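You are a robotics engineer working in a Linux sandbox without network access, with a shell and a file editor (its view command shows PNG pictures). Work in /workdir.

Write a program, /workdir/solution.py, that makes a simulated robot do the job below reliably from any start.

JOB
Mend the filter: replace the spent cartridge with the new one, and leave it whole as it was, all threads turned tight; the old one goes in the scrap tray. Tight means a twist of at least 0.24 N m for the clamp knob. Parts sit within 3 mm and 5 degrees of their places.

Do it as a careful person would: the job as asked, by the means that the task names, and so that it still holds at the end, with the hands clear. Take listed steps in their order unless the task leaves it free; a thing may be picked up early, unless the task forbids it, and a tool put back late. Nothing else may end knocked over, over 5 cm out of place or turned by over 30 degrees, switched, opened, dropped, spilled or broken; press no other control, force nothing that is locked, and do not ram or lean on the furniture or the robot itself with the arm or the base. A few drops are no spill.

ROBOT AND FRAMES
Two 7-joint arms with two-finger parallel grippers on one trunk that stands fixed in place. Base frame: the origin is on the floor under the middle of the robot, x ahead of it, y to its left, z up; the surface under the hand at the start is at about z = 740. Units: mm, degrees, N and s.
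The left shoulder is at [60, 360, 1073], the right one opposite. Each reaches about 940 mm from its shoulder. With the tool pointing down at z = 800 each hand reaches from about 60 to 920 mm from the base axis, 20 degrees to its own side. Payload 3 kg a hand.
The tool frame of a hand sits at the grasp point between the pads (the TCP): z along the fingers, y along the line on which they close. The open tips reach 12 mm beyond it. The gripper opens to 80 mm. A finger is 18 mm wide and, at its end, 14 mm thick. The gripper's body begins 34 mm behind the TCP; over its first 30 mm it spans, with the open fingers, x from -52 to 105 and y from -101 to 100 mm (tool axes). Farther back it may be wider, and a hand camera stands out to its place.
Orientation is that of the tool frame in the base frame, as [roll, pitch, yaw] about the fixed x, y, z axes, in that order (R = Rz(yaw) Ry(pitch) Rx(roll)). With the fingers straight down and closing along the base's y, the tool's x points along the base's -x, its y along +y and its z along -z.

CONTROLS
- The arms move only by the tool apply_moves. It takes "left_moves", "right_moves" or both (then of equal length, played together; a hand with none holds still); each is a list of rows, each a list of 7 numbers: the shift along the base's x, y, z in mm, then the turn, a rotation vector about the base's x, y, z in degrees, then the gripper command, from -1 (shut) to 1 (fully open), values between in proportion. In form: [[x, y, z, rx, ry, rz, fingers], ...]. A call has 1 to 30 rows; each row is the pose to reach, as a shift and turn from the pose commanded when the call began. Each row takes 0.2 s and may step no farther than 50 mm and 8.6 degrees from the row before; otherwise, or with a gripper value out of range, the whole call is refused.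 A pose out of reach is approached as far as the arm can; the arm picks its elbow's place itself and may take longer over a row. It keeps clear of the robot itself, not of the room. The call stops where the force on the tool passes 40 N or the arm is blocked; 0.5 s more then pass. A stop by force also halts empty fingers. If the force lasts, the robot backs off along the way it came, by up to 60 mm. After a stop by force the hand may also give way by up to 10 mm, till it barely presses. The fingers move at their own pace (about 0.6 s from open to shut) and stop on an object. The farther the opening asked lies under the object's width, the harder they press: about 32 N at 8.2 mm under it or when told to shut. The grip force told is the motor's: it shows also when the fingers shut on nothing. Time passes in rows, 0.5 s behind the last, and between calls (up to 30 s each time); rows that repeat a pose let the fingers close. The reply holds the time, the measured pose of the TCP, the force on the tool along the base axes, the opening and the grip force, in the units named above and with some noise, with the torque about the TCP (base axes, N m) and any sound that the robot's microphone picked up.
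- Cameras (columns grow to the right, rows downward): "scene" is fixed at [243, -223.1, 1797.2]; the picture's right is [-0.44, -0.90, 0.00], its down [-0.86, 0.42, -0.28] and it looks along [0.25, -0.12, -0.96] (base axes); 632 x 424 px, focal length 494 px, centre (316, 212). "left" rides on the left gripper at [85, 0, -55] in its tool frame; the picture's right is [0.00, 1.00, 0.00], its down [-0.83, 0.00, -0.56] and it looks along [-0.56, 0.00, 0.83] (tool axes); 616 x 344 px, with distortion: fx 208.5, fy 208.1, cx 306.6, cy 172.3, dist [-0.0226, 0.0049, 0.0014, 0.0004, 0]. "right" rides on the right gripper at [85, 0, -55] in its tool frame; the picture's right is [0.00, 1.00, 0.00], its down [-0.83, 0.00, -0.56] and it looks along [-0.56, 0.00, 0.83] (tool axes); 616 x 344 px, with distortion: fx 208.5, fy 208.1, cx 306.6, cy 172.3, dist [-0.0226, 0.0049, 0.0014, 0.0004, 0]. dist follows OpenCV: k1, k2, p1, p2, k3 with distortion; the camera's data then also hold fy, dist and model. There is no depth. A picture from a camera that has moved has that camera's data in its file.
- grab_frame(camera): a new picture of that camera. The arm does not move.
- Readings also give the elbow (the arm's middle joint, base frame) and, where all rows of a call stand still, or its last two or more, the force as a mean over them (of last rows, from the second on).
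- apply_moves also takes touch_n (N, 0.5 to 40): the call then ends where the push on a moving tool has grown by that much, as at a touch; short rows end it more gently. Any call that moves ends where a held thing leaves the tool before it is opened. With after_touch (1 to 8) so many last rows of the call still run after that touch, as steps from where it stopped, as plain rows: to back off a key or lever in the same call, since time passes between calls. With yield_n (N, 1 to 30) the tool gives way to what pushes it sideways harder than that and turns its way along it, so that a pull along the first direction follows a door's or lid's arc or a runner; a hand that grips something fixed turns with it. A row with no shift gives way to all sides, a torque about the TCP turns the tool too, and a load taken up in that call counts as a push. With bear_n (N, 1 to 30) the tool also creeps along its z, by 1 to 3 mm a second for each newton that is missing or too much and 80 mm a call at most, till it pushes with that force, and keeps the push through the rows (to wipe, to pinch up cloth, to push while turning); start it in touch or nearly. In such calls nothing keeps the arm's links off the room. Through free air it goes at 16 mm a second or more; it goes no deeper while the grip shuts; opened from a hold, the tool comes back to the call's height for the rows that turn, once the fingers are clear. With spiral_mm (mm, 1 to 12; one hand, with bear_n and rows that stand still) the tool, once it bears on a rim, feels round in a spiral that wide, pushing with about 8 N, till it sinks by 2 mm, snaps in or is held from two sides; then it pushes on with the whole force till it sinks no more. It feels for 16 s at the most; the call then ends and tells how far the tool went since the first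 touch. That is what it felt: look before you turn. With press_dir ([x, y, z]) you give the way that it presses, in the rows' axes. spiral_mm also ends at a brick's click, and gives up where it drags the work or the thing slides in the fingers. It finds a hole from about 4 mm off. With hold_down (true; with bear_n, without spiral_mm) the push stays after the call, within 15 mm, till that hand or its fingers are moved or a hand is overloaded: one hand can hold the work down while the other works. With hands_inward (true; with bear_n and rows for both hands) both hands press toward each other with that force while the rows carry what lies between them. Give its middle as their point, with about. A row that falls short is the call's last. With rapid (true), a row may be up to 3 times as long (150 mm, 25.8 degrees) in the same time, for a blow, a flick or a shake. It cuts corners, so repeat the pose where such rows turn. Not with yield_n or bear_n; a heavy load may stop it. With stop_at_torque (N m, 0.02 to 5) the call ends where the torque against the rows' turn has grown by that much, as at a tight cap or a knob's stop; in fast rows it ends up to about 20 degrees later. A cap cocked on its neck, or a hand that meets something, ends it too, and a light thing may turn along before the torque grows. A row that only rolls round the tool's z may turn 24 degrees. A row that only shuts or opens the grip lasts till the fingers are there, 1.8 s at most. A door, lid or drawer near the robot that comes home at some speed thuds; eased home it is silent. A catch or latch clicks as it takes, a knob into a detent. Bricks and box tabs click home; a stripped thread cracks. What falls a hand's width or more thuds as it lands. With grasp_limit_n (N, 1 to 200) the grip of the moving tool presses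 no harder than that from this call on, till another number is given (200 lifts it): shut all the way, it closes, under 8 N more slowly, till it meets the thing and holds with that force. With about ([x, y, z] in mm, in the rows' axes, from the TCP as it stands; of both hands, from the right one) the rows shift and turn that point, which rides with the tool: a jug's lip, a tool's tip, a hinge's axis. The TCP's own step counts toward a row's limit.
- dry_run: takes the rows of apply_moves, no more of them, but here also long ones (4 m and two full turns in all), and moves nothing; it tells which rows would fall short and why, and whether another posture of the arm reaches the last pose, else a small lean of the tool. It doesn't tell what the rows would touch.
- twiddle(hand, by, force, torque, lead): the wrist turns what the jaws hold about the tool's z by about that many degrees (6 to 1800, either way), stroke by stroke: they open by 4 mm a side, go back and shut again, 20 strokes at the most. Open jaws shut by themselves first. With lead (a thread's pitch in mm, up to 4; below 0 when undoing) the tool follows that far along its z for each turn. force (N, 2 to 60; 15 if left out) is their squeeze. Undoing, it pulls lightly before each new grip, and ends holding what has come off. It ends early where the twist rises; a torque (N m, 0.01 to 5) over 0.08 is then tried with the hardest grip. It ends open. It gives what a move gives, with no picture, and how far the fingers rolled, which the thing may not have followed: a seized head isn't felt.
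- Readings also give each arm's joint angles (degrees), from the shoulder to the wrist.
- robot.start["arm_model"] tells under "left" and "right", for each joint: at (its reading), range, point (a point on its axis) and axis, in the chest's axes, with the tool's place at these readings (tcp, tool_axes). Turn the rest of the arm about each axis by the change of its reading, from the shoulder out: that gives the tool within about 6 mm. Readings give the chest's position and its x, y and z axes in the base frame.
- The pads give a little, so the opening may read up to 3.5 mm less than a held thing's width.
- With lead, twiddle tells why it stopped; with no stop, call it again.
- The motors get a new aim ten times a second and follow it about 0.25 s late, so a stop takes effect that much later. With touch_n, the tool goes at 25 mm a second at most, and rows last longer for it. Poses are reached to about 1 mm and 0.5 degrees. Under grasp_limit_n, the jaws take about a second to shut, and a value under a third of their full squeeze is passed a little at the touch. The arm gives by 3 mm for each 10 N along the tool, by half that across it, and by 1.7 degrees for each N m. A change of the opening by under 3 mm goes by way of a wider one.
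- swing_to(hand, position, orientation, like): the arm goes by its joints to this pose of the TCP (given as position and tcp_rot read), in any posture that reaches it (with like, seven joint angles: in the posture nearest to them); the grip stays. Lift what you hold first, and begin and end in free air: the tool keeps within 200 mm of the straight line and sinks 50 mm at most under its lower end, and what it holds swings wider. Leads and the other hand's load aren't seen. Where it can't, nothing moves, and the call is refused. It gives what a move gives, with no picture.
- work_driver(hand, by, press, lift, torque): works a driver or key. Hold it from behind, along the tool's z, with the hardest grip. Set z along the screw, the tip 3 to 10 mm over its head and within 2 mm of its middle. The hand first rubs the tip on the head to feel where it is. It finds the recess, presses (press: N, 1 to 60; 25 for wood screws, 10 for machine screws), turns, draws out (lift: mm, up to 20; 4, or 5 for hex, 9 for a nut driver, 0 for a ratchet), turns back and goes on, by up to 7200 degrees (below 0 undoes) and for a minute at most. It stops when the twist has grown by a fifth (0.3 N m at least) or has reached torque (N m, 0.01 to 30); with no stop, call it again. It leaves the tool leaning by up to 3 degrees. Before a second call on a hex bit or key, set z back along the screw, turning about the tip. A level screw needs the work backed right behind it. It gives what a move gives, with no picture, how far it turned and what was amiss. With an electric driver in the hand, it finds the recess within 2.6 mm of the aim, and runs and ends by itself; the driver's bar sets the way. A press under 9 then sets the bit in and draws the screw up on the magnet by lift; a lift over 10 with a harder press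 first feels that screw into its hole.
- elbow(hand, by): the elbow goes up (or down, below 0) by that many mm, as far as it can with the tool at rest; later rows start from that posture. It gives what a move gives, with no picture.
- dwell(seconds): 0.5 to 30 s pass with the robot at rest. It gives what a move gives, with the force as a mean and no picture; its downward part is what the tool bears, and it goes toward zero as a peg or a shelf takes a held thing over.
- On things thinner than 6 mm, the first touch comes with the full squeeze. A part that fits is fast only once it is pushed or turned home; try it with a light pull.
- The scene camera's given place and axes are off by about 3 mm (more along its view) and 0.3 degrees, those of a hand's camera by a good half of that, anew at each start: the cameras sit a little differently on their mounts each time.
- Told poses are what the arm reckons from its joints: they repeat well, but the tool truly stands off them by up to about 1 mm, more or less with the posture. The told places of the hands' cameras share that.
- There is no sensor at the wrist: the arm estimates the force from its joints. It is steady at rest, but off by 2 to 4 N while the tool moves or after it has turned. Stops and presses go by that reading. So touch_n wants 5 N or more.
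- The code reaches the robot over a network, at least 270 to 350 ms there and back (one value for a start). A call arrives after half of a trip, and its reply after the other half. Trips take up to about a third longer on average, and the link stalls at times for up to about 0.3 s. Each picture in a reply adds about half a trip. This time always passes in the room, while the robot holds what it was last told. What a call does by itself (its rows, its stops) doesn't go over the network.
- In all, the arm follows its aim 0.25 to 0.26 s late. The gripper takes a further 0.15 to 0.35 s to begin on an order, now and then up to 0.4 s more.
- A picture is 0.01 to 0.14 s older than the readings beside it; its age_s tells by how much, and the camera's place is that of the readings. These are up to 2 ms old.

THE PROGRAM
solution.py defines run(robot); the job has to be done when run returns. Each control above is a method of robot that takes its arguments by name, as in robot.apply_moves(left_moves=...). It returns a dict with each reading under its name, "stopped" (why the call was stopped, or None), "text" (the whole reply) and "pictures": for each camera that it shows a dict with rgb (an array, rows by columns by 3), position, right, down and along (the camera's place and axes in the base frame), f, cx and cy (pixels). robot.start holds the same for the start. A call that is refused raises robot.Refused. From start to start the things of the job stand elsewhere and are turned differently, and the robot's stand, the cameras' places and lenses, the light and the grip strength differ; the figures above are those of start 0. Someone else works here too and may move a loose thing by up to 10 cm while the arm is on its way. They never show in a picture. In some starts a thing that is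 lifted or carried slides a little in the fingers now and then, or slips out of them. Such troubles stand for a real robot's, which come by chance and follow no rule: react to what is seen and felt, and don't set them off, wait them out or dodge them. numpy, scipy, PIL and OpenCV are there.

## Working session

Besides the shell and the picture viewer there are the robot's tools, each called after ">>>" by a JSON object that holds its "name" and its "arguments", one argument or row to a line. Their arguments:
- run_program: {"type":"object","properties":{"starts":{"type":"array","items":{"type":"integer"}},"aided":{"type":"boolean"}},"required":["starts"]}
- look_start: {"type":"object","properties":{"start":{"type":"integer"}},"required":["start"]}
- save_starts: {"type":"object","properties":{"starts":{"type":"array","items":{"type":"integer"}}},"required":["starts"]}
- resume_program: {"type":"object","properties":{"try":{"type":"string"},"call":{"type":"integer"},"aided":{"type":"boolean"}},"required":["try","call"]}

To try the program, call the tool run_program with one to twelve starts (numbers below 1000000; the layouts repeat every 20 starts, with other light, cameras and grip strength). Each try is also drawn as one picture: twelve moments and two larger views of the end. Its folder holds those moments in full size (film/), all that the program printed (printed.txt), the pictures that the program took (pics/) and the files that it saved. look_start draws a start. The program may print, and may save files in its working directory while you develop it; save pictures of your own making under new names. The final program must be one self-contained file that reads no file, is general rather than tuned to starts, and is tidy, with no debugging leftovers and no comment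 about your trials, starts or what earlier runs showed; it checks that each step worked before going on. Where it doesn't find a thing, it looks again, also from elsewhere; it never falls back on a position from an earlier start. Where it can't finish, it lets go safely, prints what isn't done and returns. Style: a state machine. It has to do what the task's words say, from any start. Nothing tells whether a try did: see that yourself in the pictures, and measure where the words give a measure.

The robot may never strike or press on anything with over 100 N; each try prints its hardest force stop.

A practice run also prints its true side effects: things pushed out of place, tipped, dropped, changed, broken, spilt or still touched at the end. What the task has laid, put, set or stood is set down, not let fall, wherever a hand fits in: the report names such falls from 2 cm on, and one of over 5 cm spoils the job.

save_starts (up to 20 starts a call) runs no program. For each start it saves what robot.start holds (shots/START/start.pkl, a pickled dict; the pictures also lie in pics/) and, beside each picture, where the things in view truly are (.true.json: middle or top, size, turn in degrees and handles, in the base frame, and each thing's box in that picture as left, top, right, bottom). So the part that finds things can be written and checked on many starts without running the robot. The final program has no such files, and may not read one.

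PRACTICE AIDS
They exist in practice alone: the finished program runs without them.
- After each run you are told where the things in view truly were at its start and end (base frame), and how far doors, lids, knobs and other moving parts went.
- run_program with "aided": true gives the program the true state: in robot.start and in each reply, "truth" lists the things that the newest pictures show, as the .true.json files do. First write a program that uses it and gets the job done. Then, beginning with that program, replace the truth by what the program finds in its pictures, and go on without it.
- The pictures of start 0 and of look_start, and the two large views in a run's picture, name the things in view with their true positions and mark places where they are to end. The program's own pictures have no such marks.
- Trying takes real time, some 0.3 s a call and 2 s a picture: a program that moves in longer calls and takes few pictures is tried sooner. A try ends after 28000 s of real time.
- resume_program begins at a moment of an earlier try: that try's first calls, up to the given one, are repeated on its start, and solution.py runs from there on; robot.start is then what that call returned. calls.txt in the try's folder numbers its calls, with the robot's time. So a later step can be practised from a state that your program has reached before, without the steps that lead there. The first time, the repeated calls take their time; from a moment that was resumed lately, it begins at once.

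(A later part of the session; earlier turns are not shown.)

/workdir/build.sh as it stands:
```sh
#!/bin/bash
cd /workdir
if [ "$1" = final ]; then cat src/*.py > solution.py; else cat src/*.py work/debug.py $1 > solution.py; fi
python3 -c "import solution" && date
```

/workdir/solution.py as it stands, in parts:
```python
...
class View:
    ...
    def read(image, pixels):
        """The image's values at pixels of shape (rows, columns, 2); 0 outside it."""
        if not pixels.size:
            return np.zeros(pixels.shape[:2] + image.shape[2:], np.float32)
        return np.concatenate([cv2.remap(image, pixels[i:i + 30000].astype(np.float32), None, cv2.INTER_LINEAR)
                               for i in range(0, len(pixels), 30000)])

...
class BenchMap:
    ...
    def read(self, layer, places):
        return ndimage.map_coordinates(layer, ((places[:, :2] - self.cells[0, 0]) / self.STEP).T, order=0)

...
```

```bash
cd /workdir && ./build.sh final && awk 'length>120' solution.py | head; wc -l solution.py; diff work/final_v1.py solution.py; python3 -c "import ast;ast.parse(open('solution.py').read())"
```

```text
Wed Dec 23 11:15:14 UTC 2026
1523 solution.py
241c241
<             "orange": ramp(red, 0.15, 0.3) * ramp(purple, 0.45, 0.15),
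---
>             "orange": ramp(red, 0.15, 0.3) * ramp(purple - 0.3 * ramp(light, -1.1, -1.6), 0.45, 0.15),
1073,1074c1073,1080
<         """Note the exact pose of a part if the view shows it about as given; True if it does."""
<         pose, score = locate([view], part, self.ground(part.middle(pose), 0), [pose.axis], self.others(part))
---
>         """Note the exact pose of a part if the view shows it about as given; True if it does.
> 
>         Close under the hand, shadow dulls its colour; there an outline that fits right at the place will do.
>         """
>         found, score = locate([view], part, self.ground(part.middle(pose), 0), [pose.axis], self.others(part))
>         if score <= 0.35 and np.linalg.norm(view.eye - pose.point(part.height)) < 180:
>             found, _, share = refine([view], part, pose, self.others(part))
>             score = share if np.linalg.norm(found.foot - pose.foot) < 3 else 0.0
1076c1082
<             self.poses[part] = pose
---
>             self.poses[part] = found
1174c1180
<             if score < 0.35:
---
>             if score < 0.2:
```

>>> {"name": "run_program", "arguments": {
  "starts": [135,134,124,125,126,127,128,129,130,131,132,133]
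}}

```text
start 135: the program ran to its end; ended at 637 s after 296 calls; force stops 0; side effects: none; picture: runs/043_start135/film.png
truly, at the start (base frame, mm): new cartridge middle [530.0, -187.0, 790.0], turned 169.0 degrees; filter housing middle [590.0, -385.0, 837.0], turned -90.0 degrees; clamp knob middle [590.0, -385.0, 916.0], turned -90.0 degrees; scrap tray top [561.0, -584.0, 744.0], turned 56.0 degrees
truly, at the end (base frame, mm): new cartridge middle [590.0, -384.0, 828.0], turned 169.0 degrees; filter housing middle [590.0, -386.0, 837.0], turned -90.0 degrees; clamp knob middle [590.0, -385.0, 916.0], turned -161.0 degrees; spent cartridge middle [557.0, -587.0, 794.0], turned -90.0 degrees; scrap tray top [561.0, -584.0, 744.0], turned 56.0 degrees; scrap tray middle [561.0, -584.0, 757.0], turned -124.0 degrees; water filter leaflet middle [797.0, -525.0, 873.0], turned -94.0 degrees
the pressure disc slipped out of the fingers
done

start 134: the program ran to its end; ended at 730 s after 277 calls; force stops 0; side effects: none; picture: runs/043_start134/film.png
truly, at the start (base frame, mm): new cartridge middle [513.0, -121.0, 790.0], turned -13.0 degrees; filter housing middle [590.0, -335.0, 837.0], turned -90.0 degrees; clamp knob middle [590.0, -335.0, 916.0], turned -90.0 degrees; scrap tray top [608.0, -535.0, 744.0], turned 66.0 degrees; tap bonnet middle [660.0, -36.0, 755.0], turned 90.0 degrees; tap bonnet middle [660.0, 22.0, 755.0], turned 90.0 degrees; brass collar middle [595.0, -36.0, 746.0], turned 90.0 degrees; brass collar middle [595.0, 22.0, 746.0], turned 90.0 degrees; seal ring middle [530.0, -36.0, 744.0], turned 90.0 degrees; tap bonnet middle [660.0, 80.0, 755.0], turned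 90.0 degrees; seal ring middle [530.0, 22.0, 744.0], turned 90.0 degrees; brass collar middle [595.0, 80.0, 746.0], turned 90.0 degrees; seal ring middle [530.0, 80.0, 744.0], turned 90.0 degrees; ball washer middle [465.0, -36.0, 745.0], turned 90.0 degrees; ball washer middle [465.0, 22.0, 745.0], turned 90.0 degrees; drip grille middle [752.0, -3.0, 751.0], turned -90.0 degrees
truly, at the end (base frame, mm): new cartridge middle [590.0, -334.0, 828.0], turned -14.0 degrees; filter housing middle [590.0, -335.0, 837.0], turned -90.0 degrees; clamp knob middle [590.0, -335.0, 916.0], turned 178.0 degrees; spent cartridge middle [603.0, -535.0, 794.0], turned -90.0 degrees; scrap tray middle [608.0, -535.0, 757.0], turned -114.0 degrees; water filter leaflet middle [847.0, -490.0, 873.0], turned -90.0 degrees
the clamp knob still turned
the clamp knob still turned
the clamp knob still turned
done

start 124: the program ran to its end; ended at 690 s after 286 calls; force stops 0; side effects: none; picture: runs/043_start124/film.png
truly, at the start (base frame, mm): new cartridge middle [443.0, 18.0, 790.0], turned -104.0 degrees; filter housing middle [490.0, -185.0, 837.0], turned -90.0 degrees; clamp knob middle [490.0, -185.0, 916.0], turned -90.0 degrees; scrap tray top [404.0, -323.0, 744.0], turned 100.0 degrees; tap bonnet middle [560.0, 114.0, 755.0], turned 90.0 degrees; water filter leaflet middle [645.0, -295.0, 873.0], turned -93.0 degrees; brass collar middle [495.0, 114.0, 746.0], turned 90.0 degrees; tap bonnet middle [560.0, 172.0, 755.0], turned 90.0 degrees; drip grille middle [652.0, 147.0, 751.0], turned -90.0 degrees; scrap tray middle [404.0, -323.0, 757.0], turned -80.0 degrees; beer tap leaflet middle [839.0, 170.0, 873.0], turned -90.0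 degrees; seal ring middle [430.0, 114.0, 744.0], turned 90.0 degrees; brass collar middle [495.0, 172.0, 746.0], turned 90.0 degrees; tap bonnet middle [560.0, 230.0, 755.0], turned 90.0 degrees
truly, at the end (base frame, mm): new cartridge middle [491.0, -185.0, 828.0], turned -134.0 degrees; filter housing middle [490.0, -185.0, 837.0], turned -90.0 degrees; clamp knob middle [490.0, -185.0, 916.0], turned 159.0 degrees; spent cartridge middle [403.0, -327.0, 794.0], turned -85.0 degrees; scrap tray middle [404.0, -323.0, 757.0], turned -80.0 degrees; water filter leaflet middle [645.0, -295.0, 873.0], turned -93.0 degrees
the clamp knob is not where it was
done

start 125: the program ran to its end; ended at 615 s after 290 calls; force stops 0; side effects: none; picture: runs/043_start125/film.png
truly, at the start (base frame, mm): new cartridge middle [386.0, -52.0, 790.0], turned 21.0 degrees; filter housing middle [540.0, -235.0, 837.0], turned -90.0 degrees; clamp knob middle [540.0, -235.0, 916.0], turned -90.0 degrees; scrap tray top [495.0, -396.0, 744.0], turned 121.0 degrees; tap bonnet middle [610.0, 64.0, 755.0], turned 90.0 degrees; brass collar middle [545.0, 64.0, 746.0], turned 90.0 degrees; tap bonnet middle [610.0, 122.0, 755.0], turned 90.0 degrees; seal ring middle [480.0, 64.0, 744.0], turned 90.0 degrees; brass collar middle [545.0, 122.0, 746.0], turned 90.0 degrees; drip grille middle [702.0, 97.0, 751.0], turned -90.0 degrees; tap bonnet middle [610.0, 180.0, 755.0], turned 90.0 degrees; seal ring middle [480.0, 122.0, 744.0], turned 90.0 degrees; ball washer middle [415.0, 64.0, 745.0], turned 90.0 degrees; brass collar middle [545.0, 180.0, 746.0], turned 90.0 degrees; scrap tray middle [495.0, -396.0, 757.0], turned -59.0 degrees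; ball washer middle [415.0, 122.0, 745.0], turned 90.0 degrees
truly, at the end (base frame, mm): filter housing middle [540.0, -235.0, 837.0], turned -84.0 degrees; clamp knob middle [540.0, -235.0, 916.0], turned 177.0 degrees; spent cartridge middle [492.0, -398.0, 794.0], turned -86.0 degrees; scrap tray top [495.0, -396.0, 744.0], turned 121.0 degrees; scrap tray middle [495.0, -396.0, 757.0], turned -59.0 degrees; water filter leaflet middle [770.0, -373.0, 873.0], turned -101.0 degrees
the pressure disc is not where it was
done

start 126: the program ran to its end; ended at 610 s after 274 calls; force stops 0; side effects: none; picture: runs/043_start126/film.png
truly, at the start (base frame, mm): new cartridge middle [557.0, -36.0, 790.0], turned -136.0 degrees; filter housing middle [590.0, -185.0, 837.0], turned -90.0 degrees; clamp knob middle [590.0, -185.0, 916.0], turned -90.0 degrees; scrap tray top [564.0, -371.0, 744.0], turned 65.0 degrees; tap bonnet middle [660.0, 114.0, 755.0], turned 90.0 degrees; tap bonnet middle [660.0, 172.0, 755.0], turned 90.0 degrees; scrap tray middle [564.0, -371.0, 757.0], turned -115.0 degrees; tap bonnet middle [660.0, 230.0, 755.0], turned 90.0 degrees; brass collar middle [595.0, 114.0, 746.0], turned 90.0 degrees; brass collar middle [595.0, 172.0, 746.0], turned 90.0 degrees; drip grille middle [752.0, 147.0, 751.0], turned -90.0 degrees; brass collar middle [595.0, 230.0, 746.0], turned 90.0 degrees; beer tap leaflet middle [939.0, 170.0, 873.0], turned -90.0 degrees; seal ring middle [530.0, 114.0, 744.0], turned 90.0 degrees; seal ring middle [530.0, 172.0, 744.0], turned 90.0 degrees; seal ring middle [530.0, 230.0, 744.0], turned 90.0 degrees
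truly, at the end (base frame, mm): new cartridge middle [590.0, -185.0, 828.0], turned -136.0 degrees; filter housing middle [590.0, -185.0, 837.0], turned -90.0 degrees; clamp knob middle [590.0, -185.0, 916.0], turned 150.0 degrees; spent cartridge middle [558.0, -370.0, 794.0], turned -90.0 degrees; scrap tray top [564.0, -371.0, 744.0], turned 65.0 degrees; scrap tray middle [564.0, -371.0, 757.0], turned -115.0 degrees; water filter leaflet middle [893.0, -340.0, 873.0], turned -92.0 degrees
done

start 127: the program ran to its end; ended at 586 s after 274 calls; force stops 0; side effects: none; picture: runs/043_start127/film.png
truly, at the start (base frame, mm): new cartridge middle [549.0, -16.0, 790.0], turned 49.0 degrees; filter housing middle [540.0, -135.0, 837.0], turned -90.0 degrees; clamp knob middle [540.0, -135.0, 916.0], turned -90.0 degrees; scrap tray top [488.0, -291.0, 744.0], turned 111.0 degrees; scrap tray middle [488.0, -291.0, 757.0], turned -69.0 degrees; tap bonnet middle [610.0, 164.0, 755.0], turned 90.0 degrees; brass collar middle [545.0, 164.0, 746.0], turned 90.0 degrees; water filter leaflet middle [731.0, -277.0, 873.0], turned -95.0 degrees
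truly, at the end (base frame, mm): new cartridge middle [540.0, -134.0, 828.0], turned 19.0 degrees; filter housing middle [540.0, -134.0, 837.0], turned -89.0 degrees; clamp knob middle [540.0, -135.0, 916.0], turned 149.0 degrees; spent cartridge middle [485.0, -293.0, 794.0], turned -90.0 degrees; scrap tray top [488.0, -291.0, 744.0], turned 111.0 degrees; scrap tray middle [488.0, -291.0, 757.0], turned -69.0 degrees; water filter leaflet middle [731.0, -277.0, 873.0], turned -95.0 degrees
done

start 128: the program ran to its end; ended at 594 s after 281 calls; force stops 0; side effects: none; picture: runs/043_start128/film.png
truly, at the start (base frame, mm): new cartridge middle [580.0, 46.0, 790.0], turned 145.0 degrees; filter housing middle [540.0, -135.0, 837.0], turned -90.0 degrees; clamp knob middle [540.0, -135.0, 916.0], turned -90.0 degrees; scrap tray top [483.0, -313.0, 744.0], turned 101.0 degrees; tap bonnet middle [610.0, 164.0, 755.0], turned 90.0 degrees; brass collar middle [545.0, 164.0, 746.0], turned 90.0 degrees; seal ring middle [480.0, 164.0, 744.0], turned 90.0 degrees; tap bonnet middle [610.0, 222.0, 755.0], turned 90.0 degrees; brass collar middle [545.0, 222.0, 746.0], turned 90.0 degrees; ball washer middle [415.0, 164.0, 745.0], turned 90.0 degrees; seal ring middle [480.0, 222.0, 744.0], turned 90.0 degrees; ball washer middle [415.0, 222.0, 745.0], turned 90.0 degrees; water filter leaflet middle [721.0, -253.0, 873.0], turned -100.0 degrees; tap bonnet middle [610.0, 280.0, 755.0], turned 90.0 degrees; brass collar middle [545.0, 280.0, 746.0], turned 90.0 degrees; seal ring middle [480.0, 280.0, 744.0], turned 90.0 degrees
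truly, at the end (base frame, mm): new cartridge middle [540.0, -135.0, 828.0], turned 40.0 degrees; filter housing middle [540.0, -135.0, 837.0], turned -90.0 degrees; clamp knob middle [540.0, -135.0, 916.0], turned 151.0 degrees; spent cartridge middle [486.0, -311.0, 794.0], turned -90.0 degrees; scrap tray top [483.0, -313.0, 744.0], turned 101.0 degrees; scrap tray middle [483.0, -313.0, 757.0], turned -79.0 degrees; water filter leaflet middle [721.0, -253.0, 873.0], turned -100.0 degrees
done

start 129: the program ran to its end; ended at 583 s after 271 calls; force stops 0; side effects: none; picture: runs/043_start129/film.png
truly, at the start (base frame, mm): new cartridge middle [495.0, -268.0, 790.0], turned -75.0 degrees; filter housing middle [540.0, -385.0, 837.0], turned -90.0 degrees; clamp knob middle [540.0, -385.0, 916.0], turned -90.0 degrees; scrap tray top [477.0, -543.0, 744.0], turned 85.0 degrees; scrap tray middle [477.0, -543.0, 757.0], turned -95.0 degrees; water filter leaflet middle [748.0, -498.0, 873.0], turned -79.0 degrees; tap bonnet middle [610.0, -28.0, 755.0], turned 90.0 degrees; tap bonnet middle [610.0, -86.0, 755.0], turned 90.0 degrees; tap bonnet middle [610.0, 30.0, 755.0], turned 90.0 degrees; brass collar middle [545.0, -28.0, 746.0], turned 90.0 degrees; brass collar middle [545.0, -86.0, 746.0], turned 90.0 degrees; brass collar middle [545.0, 30.0, 746.0], turned 90.0 degrees; seal ring middle [480.0, -28.0, 744.0], turned 90.0 degrees
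truly, at the end (base frame, mm): new cartridge middle [541.0, -384.0, 828.0], turned -60.0 degrees; filter housing middle [540.0, -386.0, 837.0], turned -90.0 degrees; clamp knob middle [540.0, -385.0, 916.0], turned -172.0 degrees; spent cartridge middle [475.0, -544.0, 794.0], turned -90.0 degrees; scrap tray top [477.0, -543.0, 744.0], turned 85.0 degrees; scrap tray middle [477.0, -543.0, 757.0], turned -95.0 degrees; water filter leaflet middle [748.0, -498.0, 873.0], turned -79.0 degrees; blue badge middle [460.0, 495.0, 785.0], turned -90.0 degrees
done

start 130: the program ran to its end; ended at 584 s after 276 calls; force stops 0; side effects: none; picture: runs/043_start130/film.png
truly, at the start (base frame, mm): new cartridge middle [676.0, -84.0, 790.0], turned -67.0 degrees; filter housing middle [590.0, -185.0, 837.0], turned -90.0 degrees; clamp knob middle [590.0, -185.0, 916.0], turned -90.0 degrees; scrap tray top [587.0, -398.0, 744.0], turned 96.0 degrees; tap bonnet middle [660.0, 114.0, 755.0], turned 90.0 degrees; tap bonnet middle [660.0, 172.0, 755.0], turned 90.0 degrees; scrap tray middle [587.0, -398.0, 757.0], turned -84.0 degrees; brass collar middle [595.0, 114.0, 746.0], turned 90.0 degrees; tap bonnet middle [660.0, 230.0, 755.0], turned 90.0 degrees; brass collar middle [595.0, 172.0, 746.0], turned 90.0 degrees
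truly, at the end (base frame, mm): new cartridge middle [590.0, -184.0, 828.0], turned -67.0 degrees; filter housing middle [590.0, -185.0, 837.0], turned -90.0 degrees; clamp knob middle [590.0, -185.0, 916.0], turned 151.0 degrees; spent cartridge middle [586.0, -397.0, 794.0], turned -75.0 degrees; scrap tray top [587.0, -398.0, 744.0], turned 96.0 degrees; scrap tray middle [587.0, -398.0, 757.0], turned -84.0 degrees; water filter leaflet middle [815.0, -343.0, 873.0], turned -89.0 degrees
done

start 131: the program ran to its end; ended at 839 s after 335 calls; force stops 0; side effects: none; picture: runs/043_start131/film.png
truly, at the start (base frame, mm): new cartridge middle [612.0, -85.0, 790.0], turned -118.0 degrees; filter housing middle [640.0, -235.0, 837.0], turned -90.0 degrees; clamp knob middle [640.0, -235.0, 916.0], turned -90.0 degrees; scrap tray top [569.0, -392.0, 744.0], turned 125.0 degrees; ball washer middle [515.0, 64.0, 745.0], turned 90.0 degrees; seal ring middle [580.0, 64.0, 744.0], turned 90.0 degrees; ball washer middle [515.0, 122.0, 745.0], turned 90.0 degrees; scrap tray middle [569.0, -392.0, 757.0], turned -55.0 degrees; seal ring middle [580.0, 122.0, 744.0], turned 90.0 degrees; brass collar middle [645.0, 64.0, 746.0], turned 90.0 degrees; ball washer middle [515.0, 180.0, 745.0], turned 90.0 degrees; brass collar middle [645.0, 122.0, 746.0], turned 90.0 degrees; seal ring middle [580.0, 180.0, 744.0], turned 90.0 degrees; tap bonnet middle [710.0, 64.0, 755.0], turned 90.0 degrees
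truly, at the end (base frame, mm): new cartridge middle [640.0, -235.0, 828.0], turned -118.0 degrees; filter housing middle [641.0, -234.0, 837.0], turned -90.0 degrees; clamp knob middle [640.0, -235.0, 916.0], turned 147.0 degrees; spent cartridge middle [569.0, -392.0, 794.0], turned -90.0 degrees; scrap tray top [569.0, -392.0, 744.0], turned 125.0 degrees; scrap tray middle [569.0, -392.0, 757.0], turned -55.0 degrees; water filter leaflet middle [826.0, -379.0, 873.0], turned -95.0 degrees
the housing slipped out of the fingers
the pressure disc caught on its way down
the housing slipped out of the fingers
the clamp knob still turned
the clamp knob still turned
done

start 132: the program ran to its end; ended at 602 s after 281 calls; force stops 0; side effects: none; picture: runs/043_start132/film.png
truly, at the start (base frame, mm): new cartridge middle [507.0, 3.0, 790.0], turned -139.0 degrees; filter housing middle [540.0, -135.0, 837.0], turned -90.0 degrees; clamp knob middle [540.0, -135.0, 916.0], turned -90.0 degrees; scrap tray top [486.0, -328.0, 744.0], turned 57.0 degrees; tap bonnet middle [610.0, 164.0, 755.0], turned 90.0 degrees; scrap tray middle [486.0, -328.0, 757.0], turned -123.0 degrees
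truly, at the end (base frame, mm): new cartridge middle [540.0, -135.0, 828.0], turned -138.0 degrees; filter housing middle [541.0, -135.0, 837.0], turned -90.0 degrees; clamp knob middle [540.0, -135.0, 916.0], turned 152.0 degrees; spent cartridge middle [483.0, -330.0, 794.0], turned -89.0 degrees; scrap tray top [486.0, -328.0, 744.0], turned 57.0 degrees; scrap tray middle [486.0, -328.0, 757.0], turned -123.0 degrees; water filter leaflet middle [789.0, -282.0, 873.0], turned -89.0 degrees
done

start 133: the program ran to its end; ended at 576 s after 267 calls; force stops 0; side effects: none; picture: runs/043_start133/film.png
truly, at the start (base frame, mm): new cartridge middle [584.0, 24.0, 790.0], turned -28.0 degrees; filter housing middle [540.0, -135.0, 837.0], turned -90.0 degrees; clamp knob middle [540.0, -135.0, 916.0], turned -90.0 degrees; scrap tray top [506.0, -308.0, 744.0], turned 92.0 degrees; tap bonnet middle [610.0, 164.0, 755.0], turned 90.0 degrees; brass collar middle [545.0, 164.0, 746.0], turned 90.0 degrees; tap bonnet middle [610.0, 222.0, 755.0], turned 90.0 degrees; drip grille middle [702.0, 197.0, 751.0], turned -90.0 degrees; beer tap leaflet middle [889.0, 220.0, 873.0], turned -90.0 degrees; brass collar middle [545.0, 222.0, 746.0], turned 90.0 degrees; seal ring middle [480.0, 164.0, 744.0], turned 90.0 degrees; tap bonnet middle [610.0, 280.0, 755.0], turned 90.0 degrees; seal ring middle [480.0, 222.0, 744.0], turned 90.0 degrees
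truly, at the end (base frame, mm): new cartridge middle [540.0, -135.0, 828.0], turned -28.0 degrees; filter housing middle [540.0, -134.0, 837.0], turned -90.0 degrees; clamp knob middle [540.0, -135.0, 916.0], turned 149.0 degrees; spent cartridge middle [504.0, -307.0, 794.0], turned -90.0 degrees; scrap tray middle [506.0, -308.0, 757.0], turned -88.0 degrees; water filter leaflet middle [761.0, -277.0, 873.0], turned -92.0 degrees
done
```

```bash
cd /workdir && sed -n 1,520p solution.py
```

```text
"""Change the cartridge of the bench water filter.

From the base up, the filter's tie rod carries cartridge, pressure disc, housing
and clamp knob. The right hand takes the stack apart, puts the spent cartridge
in the scrap tray, rebuilds the stack round the new one and tightens the knob.
Units are mm, degrees and N, in the base frame.
"""
from collections import Counter, defaultdict
from contextlib import suppress
from copy import copy
from dataclasses import dataclass, replace
from functools import cached_property
from itertools import chain, islice, product

import cv2
import numpy as np
from scipy import ndimage
from scipy.spatial.transform import Rotation

UP = np.array([0.0, 0.0, 1.0])
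BENCH = 740.0


@dataclass(frozen=True)
class Part:
    """A round part, described along its axis from its foot up."""
    name: str
    drums: tuple    # (radius, from, to) of each of its cylinders
    bore: float     # radius of the countersunk hole at both ends; 0 if the ends differ
    colour: str
    seat: float     # height of its foot over the bench when it is fitted
    grip: float     # height of the TCP over its foot when it is held
    waist: float    # height at which a leaning hand can hold it with the palm clear
    tilts: tuple    # of its axis, in the ways that it can lie after a fall

    @property
    def radius(self):
        return max(drum[0] for drum in self.drums)

    @property
    def height(self):
        return self.drums[-1][2]

    @property
    def opening(self):
        """The gap of the fingers as they come and go."""
        return 2 * self.radius + 15

    def middle(self, pose):
        return pose.point(self.height / 2)

    def sag(self, axis):
        """How far its lowest point is under its middle when its axis points that way."""
        return max(radius * np.hypot(*axis[:2]) - (end - self.height / 2) * axis[2]
                   for radius, *ends in self.drums for end in ends)

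    def lowest(self, pose):
        """The least z of any of its points."""
        return self.middle(pose)[2] - self.sag(pose.axis)


KNOB = Part("clamp knob", ((9.0, 0.0, 8.2), (17.6, 8.2, 19.8), (15.4, 19.8, 22.0)), bore=0.0, colour="black",
            seat=165.0, grip=16.0, waist=14.0, tilts=(44, 90, 180))
HOUSING = Part("housing", ((29.8, 0.0, 124.3), (15.2, 124.3, 135.0)), bore=0.0, colour="blue",
               seat=30.0, grip=116.0, waist=106.0, tilts=(90,))
DISC = Part("pressure disc", ((19.85, 0.0, 12.0),), bore=4.5, colour="orange",
            seat=138.0, grip=13.5, waist=6.0, tilts=(90,))
SPENT = Part("spent cartridge", ((23.0, 0.0, 100.0),), bore=7.0, colour="brown",
             seat=38.0, grip=106.0, waist=75.0, tilts=(90,))
NEW = replace(SPENT, name="new cartridge", colour="white", grip=105.5)
CLOSED = replace(HOUSING, name="closed filter",
                 drums=HOUSING.drums + tuple((r, a + HOUSING.height, b + HOUSING.height) for r, a, b in KNOB.drums))

ROD_TOP = BENCH + 177.0
KNOB_REST = ROD_TOP - 5.0     # the foot of the knob as it rests on the thread's start
PERCH = ROD_TOP - 122.0       # the foot of a fallen housing whose hole has missed the rod
PITCH = 1.25
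TRAY_SIZE = np.array([150.0, 100.0])
TRAY_RIM = BENCH + 35.0
TRAY_FLOOR = BENCH + 4.0


# ---------------------------------------------------------------- geometry

def turn(vector):
    """Rotation matrix of a rotation vector."""
    return Rotation.from_rotvec(vector, degrees=True).as_matrix()


def unit(vector):
    return vector / (np.linalg.norm(vector, axis=-1, keepdims=True) + 1e-12)


def downward(yaw=0.0, lean=0.0):
    """Tool axes with the fingers down: at yaw 0 the camera is on the robot's side, and a lean raises it."""
    return turn(UP * yaw) @ np.diag([-1.0, 1.0, -1.0]) @ turn([0.0, lean, 0.0])


def tilt(axis):
    return np.degrees(np.arccos(np.clip(axis[2], -1.0, 1.0)))


def heading(way):
    return np.degrees(np.arctan2(way[1], way[0]))


def at(xy, z):
    return np.array([xy[0], xy[1], z], float)


def lattice(*axes):
    """Every combination of the given values, one a row."""
    return np.stack(np.meshgrid(*axes, indexing="ij"), -1).reshape(-1, len(axes))


def spread(reach, step):
    return np.arange(-(reach // step), reach // step + 1) * float(step)


@dataclass
class Pose:
    """Where a part is: the middle of its foot and the way from foot to top."""
    foot: np.ndarray
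    axis: np.ndarray

    @property
    def upright(self):
        return tilt(self.axis) < 10

    def point(self, height):
        return self.foot + height * self.axis

    def carried(self, place, axes):
        """This pose, given in the tool's axes, with the tool at the given pose."""
        return Pose(place + axes @ self.foot, axes @ self.axis)

    def held(self, place, axes):
        """This pose in the axes of a tool at the given pose."""
        return Pose((self.foot - place) @ axes, self.axis @ axes)


# ---------------------------------------------------------------- pictures

def camera_axes(picture):
    return np.array([picture["right"], picture["down"], picture["along"]], float)


class View:
    """A picture with its camera; `hand` (place, axes, opening) masks the fingers in it."""

    def __init__(self, picture, hand):
        self.rgb = picture["rgb"].astype(np.float32)
        self.eye = np.array(picture["position"], float)
        self.axes = camera_axes(picture)
        self.focal = np.array([picture["f"], picture.get("fy", picture["f"])])
        self.centre = np.array([picture["cx"], picture["cy"]], float)
        self.dist = np.array(picture.get("dist", np.zeros(5)), float)
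        self.hand = hand
        self.clear = np.zeros(self.rgb.shape[:2], np.float32)
        self.clear[3:-5, 3:-3] = 1.0
        self._mask_fingers(*hand)

    def remounted(self, error):
        """The view with its camera moved by error[:3] in the tool's axes, its centre by error[3:] pixels."""
        view = copy(self)
        view.eye, view.centre = self.eye + self.hand[1] @ error[:3], self.centre + error[3:]
        return view

    def _mask_fingers(self, place, axes, gap):
        tip = list(product((-10, 10), (-0.5, 16), (-12, 13)))
        shank = list(product((-11, 11), (3, 18), (-10,))) + list(product((-13, 13), (6, 42), (-40,)))
        for side, corners in product((-1, 1), (tip, shank)):
            self.blot(place + (np.array(corners, float) + [0, gap / 2, 0]) * [1, side, 1] @ axes.T)

    def blot(self, points):
        """Disregard the part of the picture that the points span."""
        cv2.fillConvexPoly(self.clear, cv2.convexHull(self.project(points).round().astype(np.int32)), 0.0)

    def project(self, points):
        local = (points - self.eye) @ self.axes.T
        depth = np.maximum(local[..., 2], 1.0)
        x, y = np.clip(local[..., 0] / depth, -3, 3), np.clip(local[..., 1] / depth, -3, 3)
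        k1, k2, p1, p2, k3 = self.dist
        r2 = np.minimum(x * x + y * y, 4.0)
        gain = 1 + r2 * (k1 + r2 * (k2 + r2 * k3))
        bent = np.stack([x * gain + 2 * p1 * x * y + p2 * (r2 + 2 * x * x),
                         y * gain + 2 * p2 * x * y + p1 * (r2 + 2 * y * y)], -1)
        return bent * self.focal + self.centre

    @staticmethod
    def read(image, pixels):
        """The image's values at pixels of shape (rows, columns, 2); 0 outside it."""
        if not pixels.size:
            return np.zeros(pixels.shape[:2] + image.shape[2:], np.float32)
        return np.concatenate([cv2.remap(image, pixels[i:i + 30000].astype(np.float32), None, cv2.INTER_LINEAR)
                               for i in range(0, len(pixels), 30000)])

    @cached_property
    def tones(self):
        """Brightness and two colour differences."""
        mix = np.array([[0.33, 0.34, 0.33], [0.7, -0.7, 0.0], [0.5, 0.5, -1.0]], np.float32)
        return cv2.GaussianBlur(self.rgb, (0, 0), 0.7) @ mix.T

    @cached_property
    def level(self):
        """The step in tone, per pixel, that counts as a clear edge at each place."""
        return 1.5 + 0.03 * cv2.GaussianBlur(self.tones[..., 0], (0, 0), 2.0)

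    @cached_property
    def slopes(self):
        gx = cv2.Scharr(self.tones, cv2.CV_32F, 1, 0) / 32
        gy = cv2.Scharr(self.tones, cv2.CV_32F, 0, 1) / 32
        products = np.stack([(gx * gx).sum(-1), (gx * gy).sum(-1), (gy * gy).sum(-1)], -1)
        return products / self.level[..., None] ** 2

    @cached_property
    def chroma(self):
        """Logs of red over green, of blue over green, and of green."""
        logs = np.log(cv2.GaussianBlur(self.rgb, (0, 0), 0.9) + 4)
        return np.dstack([logs[..., 0] - logs[..., 1], logs[..., 2] - logs[..., 1], logs[..., 1]])

    @cached_property
    def wood(self):
        """The chroma of the bench top, the brightest warm surface of any size."""
        red, blue, light = self.chroma[::4, ::4].reshape(-1, 3).T
        merit = np.clip(red - blue, 0, 0.45) * np.exp(light) * (red < 0.35)
        return np.median(np.c_[red, blue, light][merit >= np.percentile(merit, 88)], 0)

    @cached_property
    def colours(self):
        """For each colour's name, how well each pixel shows it, from 0 to 1; the bench sets the white balance."""
        def ramp(value, none, full):
            return np.clip((value - none) / (full - none), 0, 1).astype(np.float32)

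        red, blue, light = np.moveaxis(self.chroma - self.wood, -1, 0)
        cool, purple = blue - red, red + 2 * blue
        grey = ramp(cool, 0.08, 0.2) * ramp(cool, 0.75, 0.6)
        return {
            "blue": ramp(cool, 0.48, 0.6),
            "red": ramp(red, 0.16, 0.31) * ramp(purple, 0.38, 0.63),
            "orange": ramp(red, 0.15, 0.3) * ramp(purple - 0.3 * ramp(light, -1.1, -1.6), 0.45, 0.15),
            "brown": ramp(red, 0.0, 0.06) * ramp(purple, 0.68, 0.38) * ramp(light, -0.15, -0.35),
            "white": grey * ramp(light, -1.0, -0.6),
            "black": grey * ramp(light, -0.4, -0.75),
            "wood": ramp(cool, 0.23, 0.13) * ramp(abs(red - 0.03), 0.2, 0.12) * ramp(blue, -0.45, -0.3)
            * ramp(light, -1.3, -1.0),
        }

    def edge_support(self, pixels, normals):
        """From 0 to 1: how clearly an edge runs across each normal."""
        xx, xy, yy = np.moveaxis(self.read(self.slopes, pixels), -1, 0)
        nx, ny = normals[..., 0], normals[..., 1]
        across = xx * nx * nx + 2 * xy * nx * ny + yy * ny * ny
        strength = np.maximum(across - 4 * (xx + yy - across), 0)
        return strength / (strength + 1)

    def nearest_edges(self, pixels, normals, reach):
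        """Way along each normal to the edge near it, in pixels, and that edge's weight."""
        steps = spread(reach + 0.75, 0.25)
        profile = self.read(self.tones, pixels[:, None] + steps[:, None] * normals[:, None])
        slope = ndimage.gaussian_filter1d(profile, 2.0, axis=1, order=1, mode="nearest")
        slope = 4 * np.linalg.norm(slope, axis=-1) / (self.read(self.level, pixels[:, None]) + 1e-3)
        before, here, after = slope[:, :-2], slope[:, 1:-1], slope[:, 2:]
        peaks = (here > before) & (here >= after)
        merit = peaks * here / (here + 2) * np.exp(-(steps[1:-1] / reach) ** 2)
        best = np.arange(len(pixels)), merit.argmax(1)
        bend = np.minimum(before[best] - 2 * here[best] + after[best], -1e-6)
        way = steps[1:-1][best[1]] + 0.125 * np.clip((before[best] - after[best]) / bend, -1, 1)
        support = self.edge_support((pixels + way[:, None] * normals)[None], normals)[0]
        return way, support * peaks[best]


def crossing(part, starts, ways):
    """For lines in the part's own axes: where each enters and leaves each drum."""
    a = (ways[:, :2] ** 2).sum(1) + 1e-9
    b = (starts[:, :2] * ways[:, :2]).sum(1)
    rise = np.where(np.abs(ways[:, 2]) < 1e-6, 1e-6, ways[:, 2])
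    for radius, low, high in part.drums:
        root = np.sqrt(np.maximum(b * b - a * ((starts[:, :2] ** 2).sum(1) - (radius - 0.1) ** 2), 0))
        ends = np.sort([(low + 0.1 - starts[:, 2]) / rise, (high - 0.1 - starts[:, 2]) / rise], 0)
        yield np.maximum((-b - root) / a, ends[0]), np.minimum((-b + root) / a, ends[1])


def part_axes(pose, eye):
    """Rows: toward the eye, sideways, and along the part."""
    side = unit(np.cross(pose.axis, eye - pose.foot + 1e-6))
    return np.array([np.cross(side, pose.axis), side, pose.axis])


def hides(part, pose, eye, points):
    """Which of the points lie behind the part, seen from the eye."""
    frame = part_axes(pose, eye)
    lines = (points - pose.foot) @ frame.T, unit(eye - points) @ frame.T
    return np.any([leave > np.maximum(enter, 0) for enter, leave in crossing(part, *lines)], 0)


def outline(part, pose, eye):
    """Points on the part's rims and flanks, the edges' directions there, and which can be seen."""
    frame = part_axes(pose, eye)
    distance, _, eye_height = frame @ (eye - pose.foot)
    points, runs, shown = [], [], []

    def arc(radius, height, start, end, count, visible):
        angle = start + (end - start) * (np.arange(count) + 0.5) / count
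        points.append(np.c_[radius * np.cos(angle), radius * np.sin(angle), np.full(count, height)])
        runs.append(np.c_[-np.sin(angle), np.cos(angle), np.zeros(count)])
        shown.append(np.full(count, visible))

    for radius, low, high in part.drums:
        half = np.arccos(min(radius / distance, 1.0))
        for height, facing in ((low, eye_height < low), (high, eye_height > high)):
            crisp = not facing or part in (NEW, SPENT)
            arc(radius, height, -half, half, int(radius * 0.8), half > 0.2 and crisp)
            arc(radius, height, half, 2 * np.pi - half, int(radius * 1.4), facing)
        heights = np.arange(low + 2, high, 5.0)
        for angle in (-half, half):
            points.append(np.outer(heights, UP) + [radius * np.cos(angle), radius * np.sin(angle), 0])
            runs.append(np.tile(UP, (len(heights), 1)))
            shown.append(np.full(len(heights), half > 0.5))
    sunk = 0.2 * part.bore
    height = part.height - sunk if eye_height > part.height / 2 else sunk
    arc(part.bore, height, 0, 2 * np.pi, 14, False)
    points, runs = pose.foot + np.concatenate(points) @ frame, np.concatenate(runs) @ frame
    shown = np.concatenate(shown) & ~hides(part, pose, eye, points)
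    if part.colour == "black" and np.linalg.norm(eye - pose.foot) > 200:    # from afar only its silhouette shows
        behind, aside = 2 * points - eye, 1.5 * unit(np.cross(runs, eye - points))
        shown &= ~(hides(part, pose, eye, behind + aside) & hides(part, pose, eye, behind - aside))
    shown[-14:] = part.bore > 0 and abs(eye_height - part.height / 2) > part.height / 2 + 0.5 * distance
    return points, runs, shown


def trace(view, part, pose, others=()):
    """The part's outline in a view: points, pixels, normals, and which of them are in plain sight."""
    points, runs, shown = outline(part, pose, view.eye)
    pixels = view.project(points)
    normals = unit(view.project(points + 0.1 * runs) - pixels)[:, ::-1] * [1, -1]
    shown &= view.read(view.clear, pixels[None])[0] > 0.99
    for other, other_pose in others:
        shown &= ~hides(other, other_pose, view.eye, points)
    return points, pixels, normals, shown


def fit_edges(model, guess, doubt, reaches=(3.0, 2.0, 1.5, 1.5)):
    """Adjust numbers till outlines lie on edges; returns them with the share of outline matched.

    model(numbers) lists (view, part, pose, others in front); doubt is the guess's spread.
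    """
    guess = np.array(guess, float)
    numbers, prior, share = guess.copy(), np.diag(1 / np.square(doubt)), 0.0
    for reach in reaches:
        nudged = [model(numbers + 0.01 * step) for step in np.eye(len(numbers))]
        slopes, ways, weights = [], [], []
        for i, (view, part, pose, others) in enumerate(model(numbers)):
            _, pixels, normals, shown = trace(view, part, pose, others)
            if shown.sum() < 8:
                continue
            moved = [v.project(outline(q, p, v.eye)[0]) for v, q, p, _ in (n[i] for n in nudged)]
            slopes.append(((np.array(moved) - pixels) * normals).sum(-1).T[shown] / 0.01)
            way, weight = view.nearest_edges(pixels[shown], normals[shown], reach)
            ways.append(way)
            weights.append(weight)
        if not ways:
            return numbers, 0.0
        slopes, ways, weights = map(np.concatenate, (slopes, ways, weights))
        change = np.zeros(len(numbers))
        for scale in (reach, reach / 2, reach / 4, reach / 4):
            trust = 2 * weights / (1 + ((ways - slopes @ change) / scale) ** 2) ** 2
            change = np.linalg.solve((slopes.T * trust) @ slopes + prior,
                                     (slopes.T * trust) @ ways + prior @ (guess - numbers))
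        numbers += change
        share = np.mean(weights * np.exp(-((ways - slopes @ change) / 1.2) ** 2))
    return numbers, share


# ---------------------------------------------------------------- finding things

def likeness(view, part, pose, shifts, others=()):
    """From 0 to 1, for each shift of the pose: how well outline and colour agree with the view."""
    angle = np.arange(10) * np.pi / 5
    if abs(pose.axis[2]) > 0.7:
        top = pose.point(part.height * (pose.axis[2] > 0))
        lit = top + 0.7 * part.radius * np.c_[np.cos(angle), np.sin(angle), 0 * angle]
    else:
        lit = pose.point(np.linspace(0.4, 0.85, 10)[:, None] * part.height) + 0.6 * part.radius * UP
    spots = np.r_[lit, pose.point(np.linspace(0.1, 0.7, 10)[:, None] * part.height)]
    pixels = view.project(spots + shifts[:, None])
    seen = view.read(view.clear, pixels)
    shade = view.read(view.colours[part.colour], pixels) * seen
    if shade.sum(1).max() < 3:
        return np.zeros(len(shifts))
    for other, other_pose in others:
        seen *= ~hides(other, other_pose, view.eye, spots)
    colour = ((shade * seen).reshape(-1, 2, 10).sum(2) / np.maximum(seen.reshape(-1, 2, 10).sum(2), 4)).max(1)
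    points, _, normals, shown = trace(view, part, pose, others)
    if colour.max() < 0.35 or shown.sum() < 16:
        return np.zeros(len(shifts))
    support = view.edge_support(view.project(points[shown] + shifts[:, None]), normals[shown])
    return support.sum(1) / (shown.sum() + 4) * np.clip((colour - 0.2) / 0.4, 0, 1)


def agreement(views, part, pose, shifts, others=(), count=2):
    """The mean likeness in the few views that show the part best."""
    return np.sort([likeness(view, part, pose, shifts, others) for view in views], axis=0)[-count:].mean(0)


def filling(view, part, pose):
    """From 0 to 1: how little of the bench shows within the part's outline."""
    points, _, shown = outline(part, pose, view.eye)
    pixels = view.project(0.8 * points[shown] + 0.2 * part.middle(pose))[None]
    return np.maximum(view.read(view.colours[part.colour], pixels), 1 - view.read(view.colours["wood"], pixels)).mean()


def resting_axes(part, on_rod=False):
    """The ways in which the part's axis can point after a fall."""
    headings = np.arange(0, 180 if part.bore else 360, 6 if part.height > 50 else 15)
    return [turn(UP * angle) @ turn([0, lean, 0]) @ UP
            for lean in ((0, 5) if on_rod else (0, *part.tilts)) for angle in (headings if lean % 180 else [0])]


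def tiles(around, reach, floor=BENCH):
    """The middles of the 20 mm squares that cover the floor within reach of a place."""
    steps = lattice(spread(reach + 10, 20), spread(reach + 10, 20), [0.0])
    return at(around, floor) + steps[np.linalg.norm(steps, axis=1) < reach + 20]


def refine(views, part, pose, others=(), doubt=(4.0, 4.0, 0.01)):
    """The pose fitted to the edges, its likeness and how closely it fits; `doubt` is that about x, y and z."""
    def posed(numbers):
        axis = turn(UP * numbers[3]) @ pose.axis
        return Pose(part.middle(pose) + numbers[:3] - axis * part.height / 2, axis)

    numbers, share = fit_edges(lambda n: [(view, part, posed(n), others) for view in views], np.zeros(4), (*doubt, 6))
    fitted = posed(numbers)
    if part.colour == "black":      # its shadow has edges that fit as well
        share *= np.mean([filling(view, part, fitted) for view in views])
    return fitted, agreement(views, part, fitted, np.zeros((1, 3)), others)[0], share


def locate(views, part, ground, axes=(UP,), others=(), earlier=()):
    """The likeliest pose of a part that rests on one of the ground's tiles, and its likeness.

    What the earlier views show as well was there before the part, and doesn't count.
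    """
    distance = np.linalg.norm(ground + UP * part.height - views[0].eye, axis=1).min(initial=np.inf)
    count = int(np.clip(14 * views[0].focal[0] / distance, 6, 20))
    fine = ((np.arange(count) + 0.5) / count - 0.5) * 20
    shifts, found = lattice(fine, fine, [0.0]), defaultdict(list)
    for axis in axes:
        rest = Pose(UP * part.sag(axis) - axis * part.height / 2, axis)
        marks = rest.point(np.array([[0.3], [0.6], [1.0]]) * part.height)
        probes = ground[:, None] + (marks[:, None] + lattice(spread(14, 7), spread(14, 7), [0.0])).reshape(-1, 3)
        shades = [view.read(view.colours[part.colour], view.project(probes)).mean(1) for view in views]
        for tile in ground[np.max(shades, axis=0) > 0.12]:
            scores = agreement(views, part, Pose(tile + rest.foot, axis), shifts, others, count=3)
            found[round(tilt(axis))].append((Pose(tile + rest.foot + shifts[scores.argmax()], axis), scores.max()))
    fitted = []
    for alike in found.values():
        fresh = (pose for pose, score in sorted(alike, key=lambda f: -f[1])
                 if score > 0.1 and all(likeness(view, part, pose, shifts / 2).max() < score / 2 for view in earlier))
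        fitted += [refine(views, part, pose, others) for pose in islice(fresh, 5)]
    if not fitted:
        return None, 0.0
    place = part.middle(max(fitted, key=lambda f: f[1])[0])
    rivals = [f for f in fitted if np.linalg.norm(part.middle(f[0]) - place) < 20]
    return max(rivals, key=lambda f: f[1] * f[2] ** 2)[:2]


def locate_held(view, part, gripped, first_view):
    """The pose of a held part in the tool's axes, or None; in the first view it was as gripped.

    The pads centre it, so it can only have slid along them or swung between them.
    """
    pivot, long = min(-gripped.foot @ gripped.axis, part.height - 4), part.height > 50
    doubt = (0.5, 3, 2, 0.3, 0.3) if long else (0.2, 3, 0.4, 0.3, 0.2)

    def in_tool(numbers):
        axis = turn([numbers[4], numbers[2], 0.0]) @ gripped.axis
        return Pose(gripped.point(pivot) + [numbers[0], numbers[3], numbers[1]] - pivot * axis, axis)

    def fitted(seen, guess):
        return fit_edges(lambda n: [(seen, part, in_tool(n).carried(*seen.hand[:2]), ())], guess, doubt)

    before, _ = fitted(first_view, np.zeros(5))
    _, pixels, normals, shown = trace(view, part, in_tool(before).carried(*view.hand[:2]))
    then, clear = first_view.nearest_edges(pixels[shown], normals[shown], 2.0)
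    now, still = view.nearest_edges(pixels[shown], normals[shown], 2.0)
    if np.sum(clear * (still > 0.5) * (abs(now - then) < 0.7)) > 0.7 * clear.sum():
        return gripped
    slides, found = lattice(spread(12, 1), [0.0], np.arange(-6.0, 17.0)), []
    for swing in spread(24, 1.5 if long else 4):
        points, _, normals, shown = trace(view, part, in_tool(before + [0, 0, swing, 0, 0]).carried(*view.hand[:2]))
        pixels = view.project(points[shown] + (slides @ view.hand[1].T)[:, None])
        oddness = np.sqrt(np.abs(slides[:, 0]) + np.maximum(-slides[:, 2], 0) + abs(swing) / 3)
        scores = view.edge_support(pixels, normals[shown]).sum(1) / max(shown.sum(), 1)
        scores -= (0.05 if long else 0.15) * oddness
        found.append((scores.max(), [*slides[scores.argmax(), ::2], swing, 0, 0]))
    after, share = fitted(view, before + max(found)[1])
    return in_tool(after - before) if share > 0.25 else None


def plan_view(view, cells, height, others):
    """Pixels of a grid of places at one height, and which of them the view shows."""
    points = np.dstack([cells, np.full(cells.shape[:2], height)])
    pixels = view.project(points)
    seen = view.read(view.clear, pixels) > 0.99
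    for (part, pose), nudge in product(others, lattice([-4, 4], [-4, 4], [0])):
        seen &= ~hides(part, Pose(pose.foot + nudge, pose.axis), view.eye, points.reshape(-1, 3)).reshape(seen.shape)
    return pixels, seen


def grid(around, reach, step):
    xs, ys = around[0] + spread(reach[0], step), around[1] + spread(reach[1], step)
    return lattice(xs, ys).reshape(len(xs), len(ys), 2)


def in_rectangle(places, angle, size):
    return (np.abs(places @ turn(UP * angle)[:2, :2]) <= size / 2).all(-1)


def locate_tray(views, around, reach, others, known=None):
```

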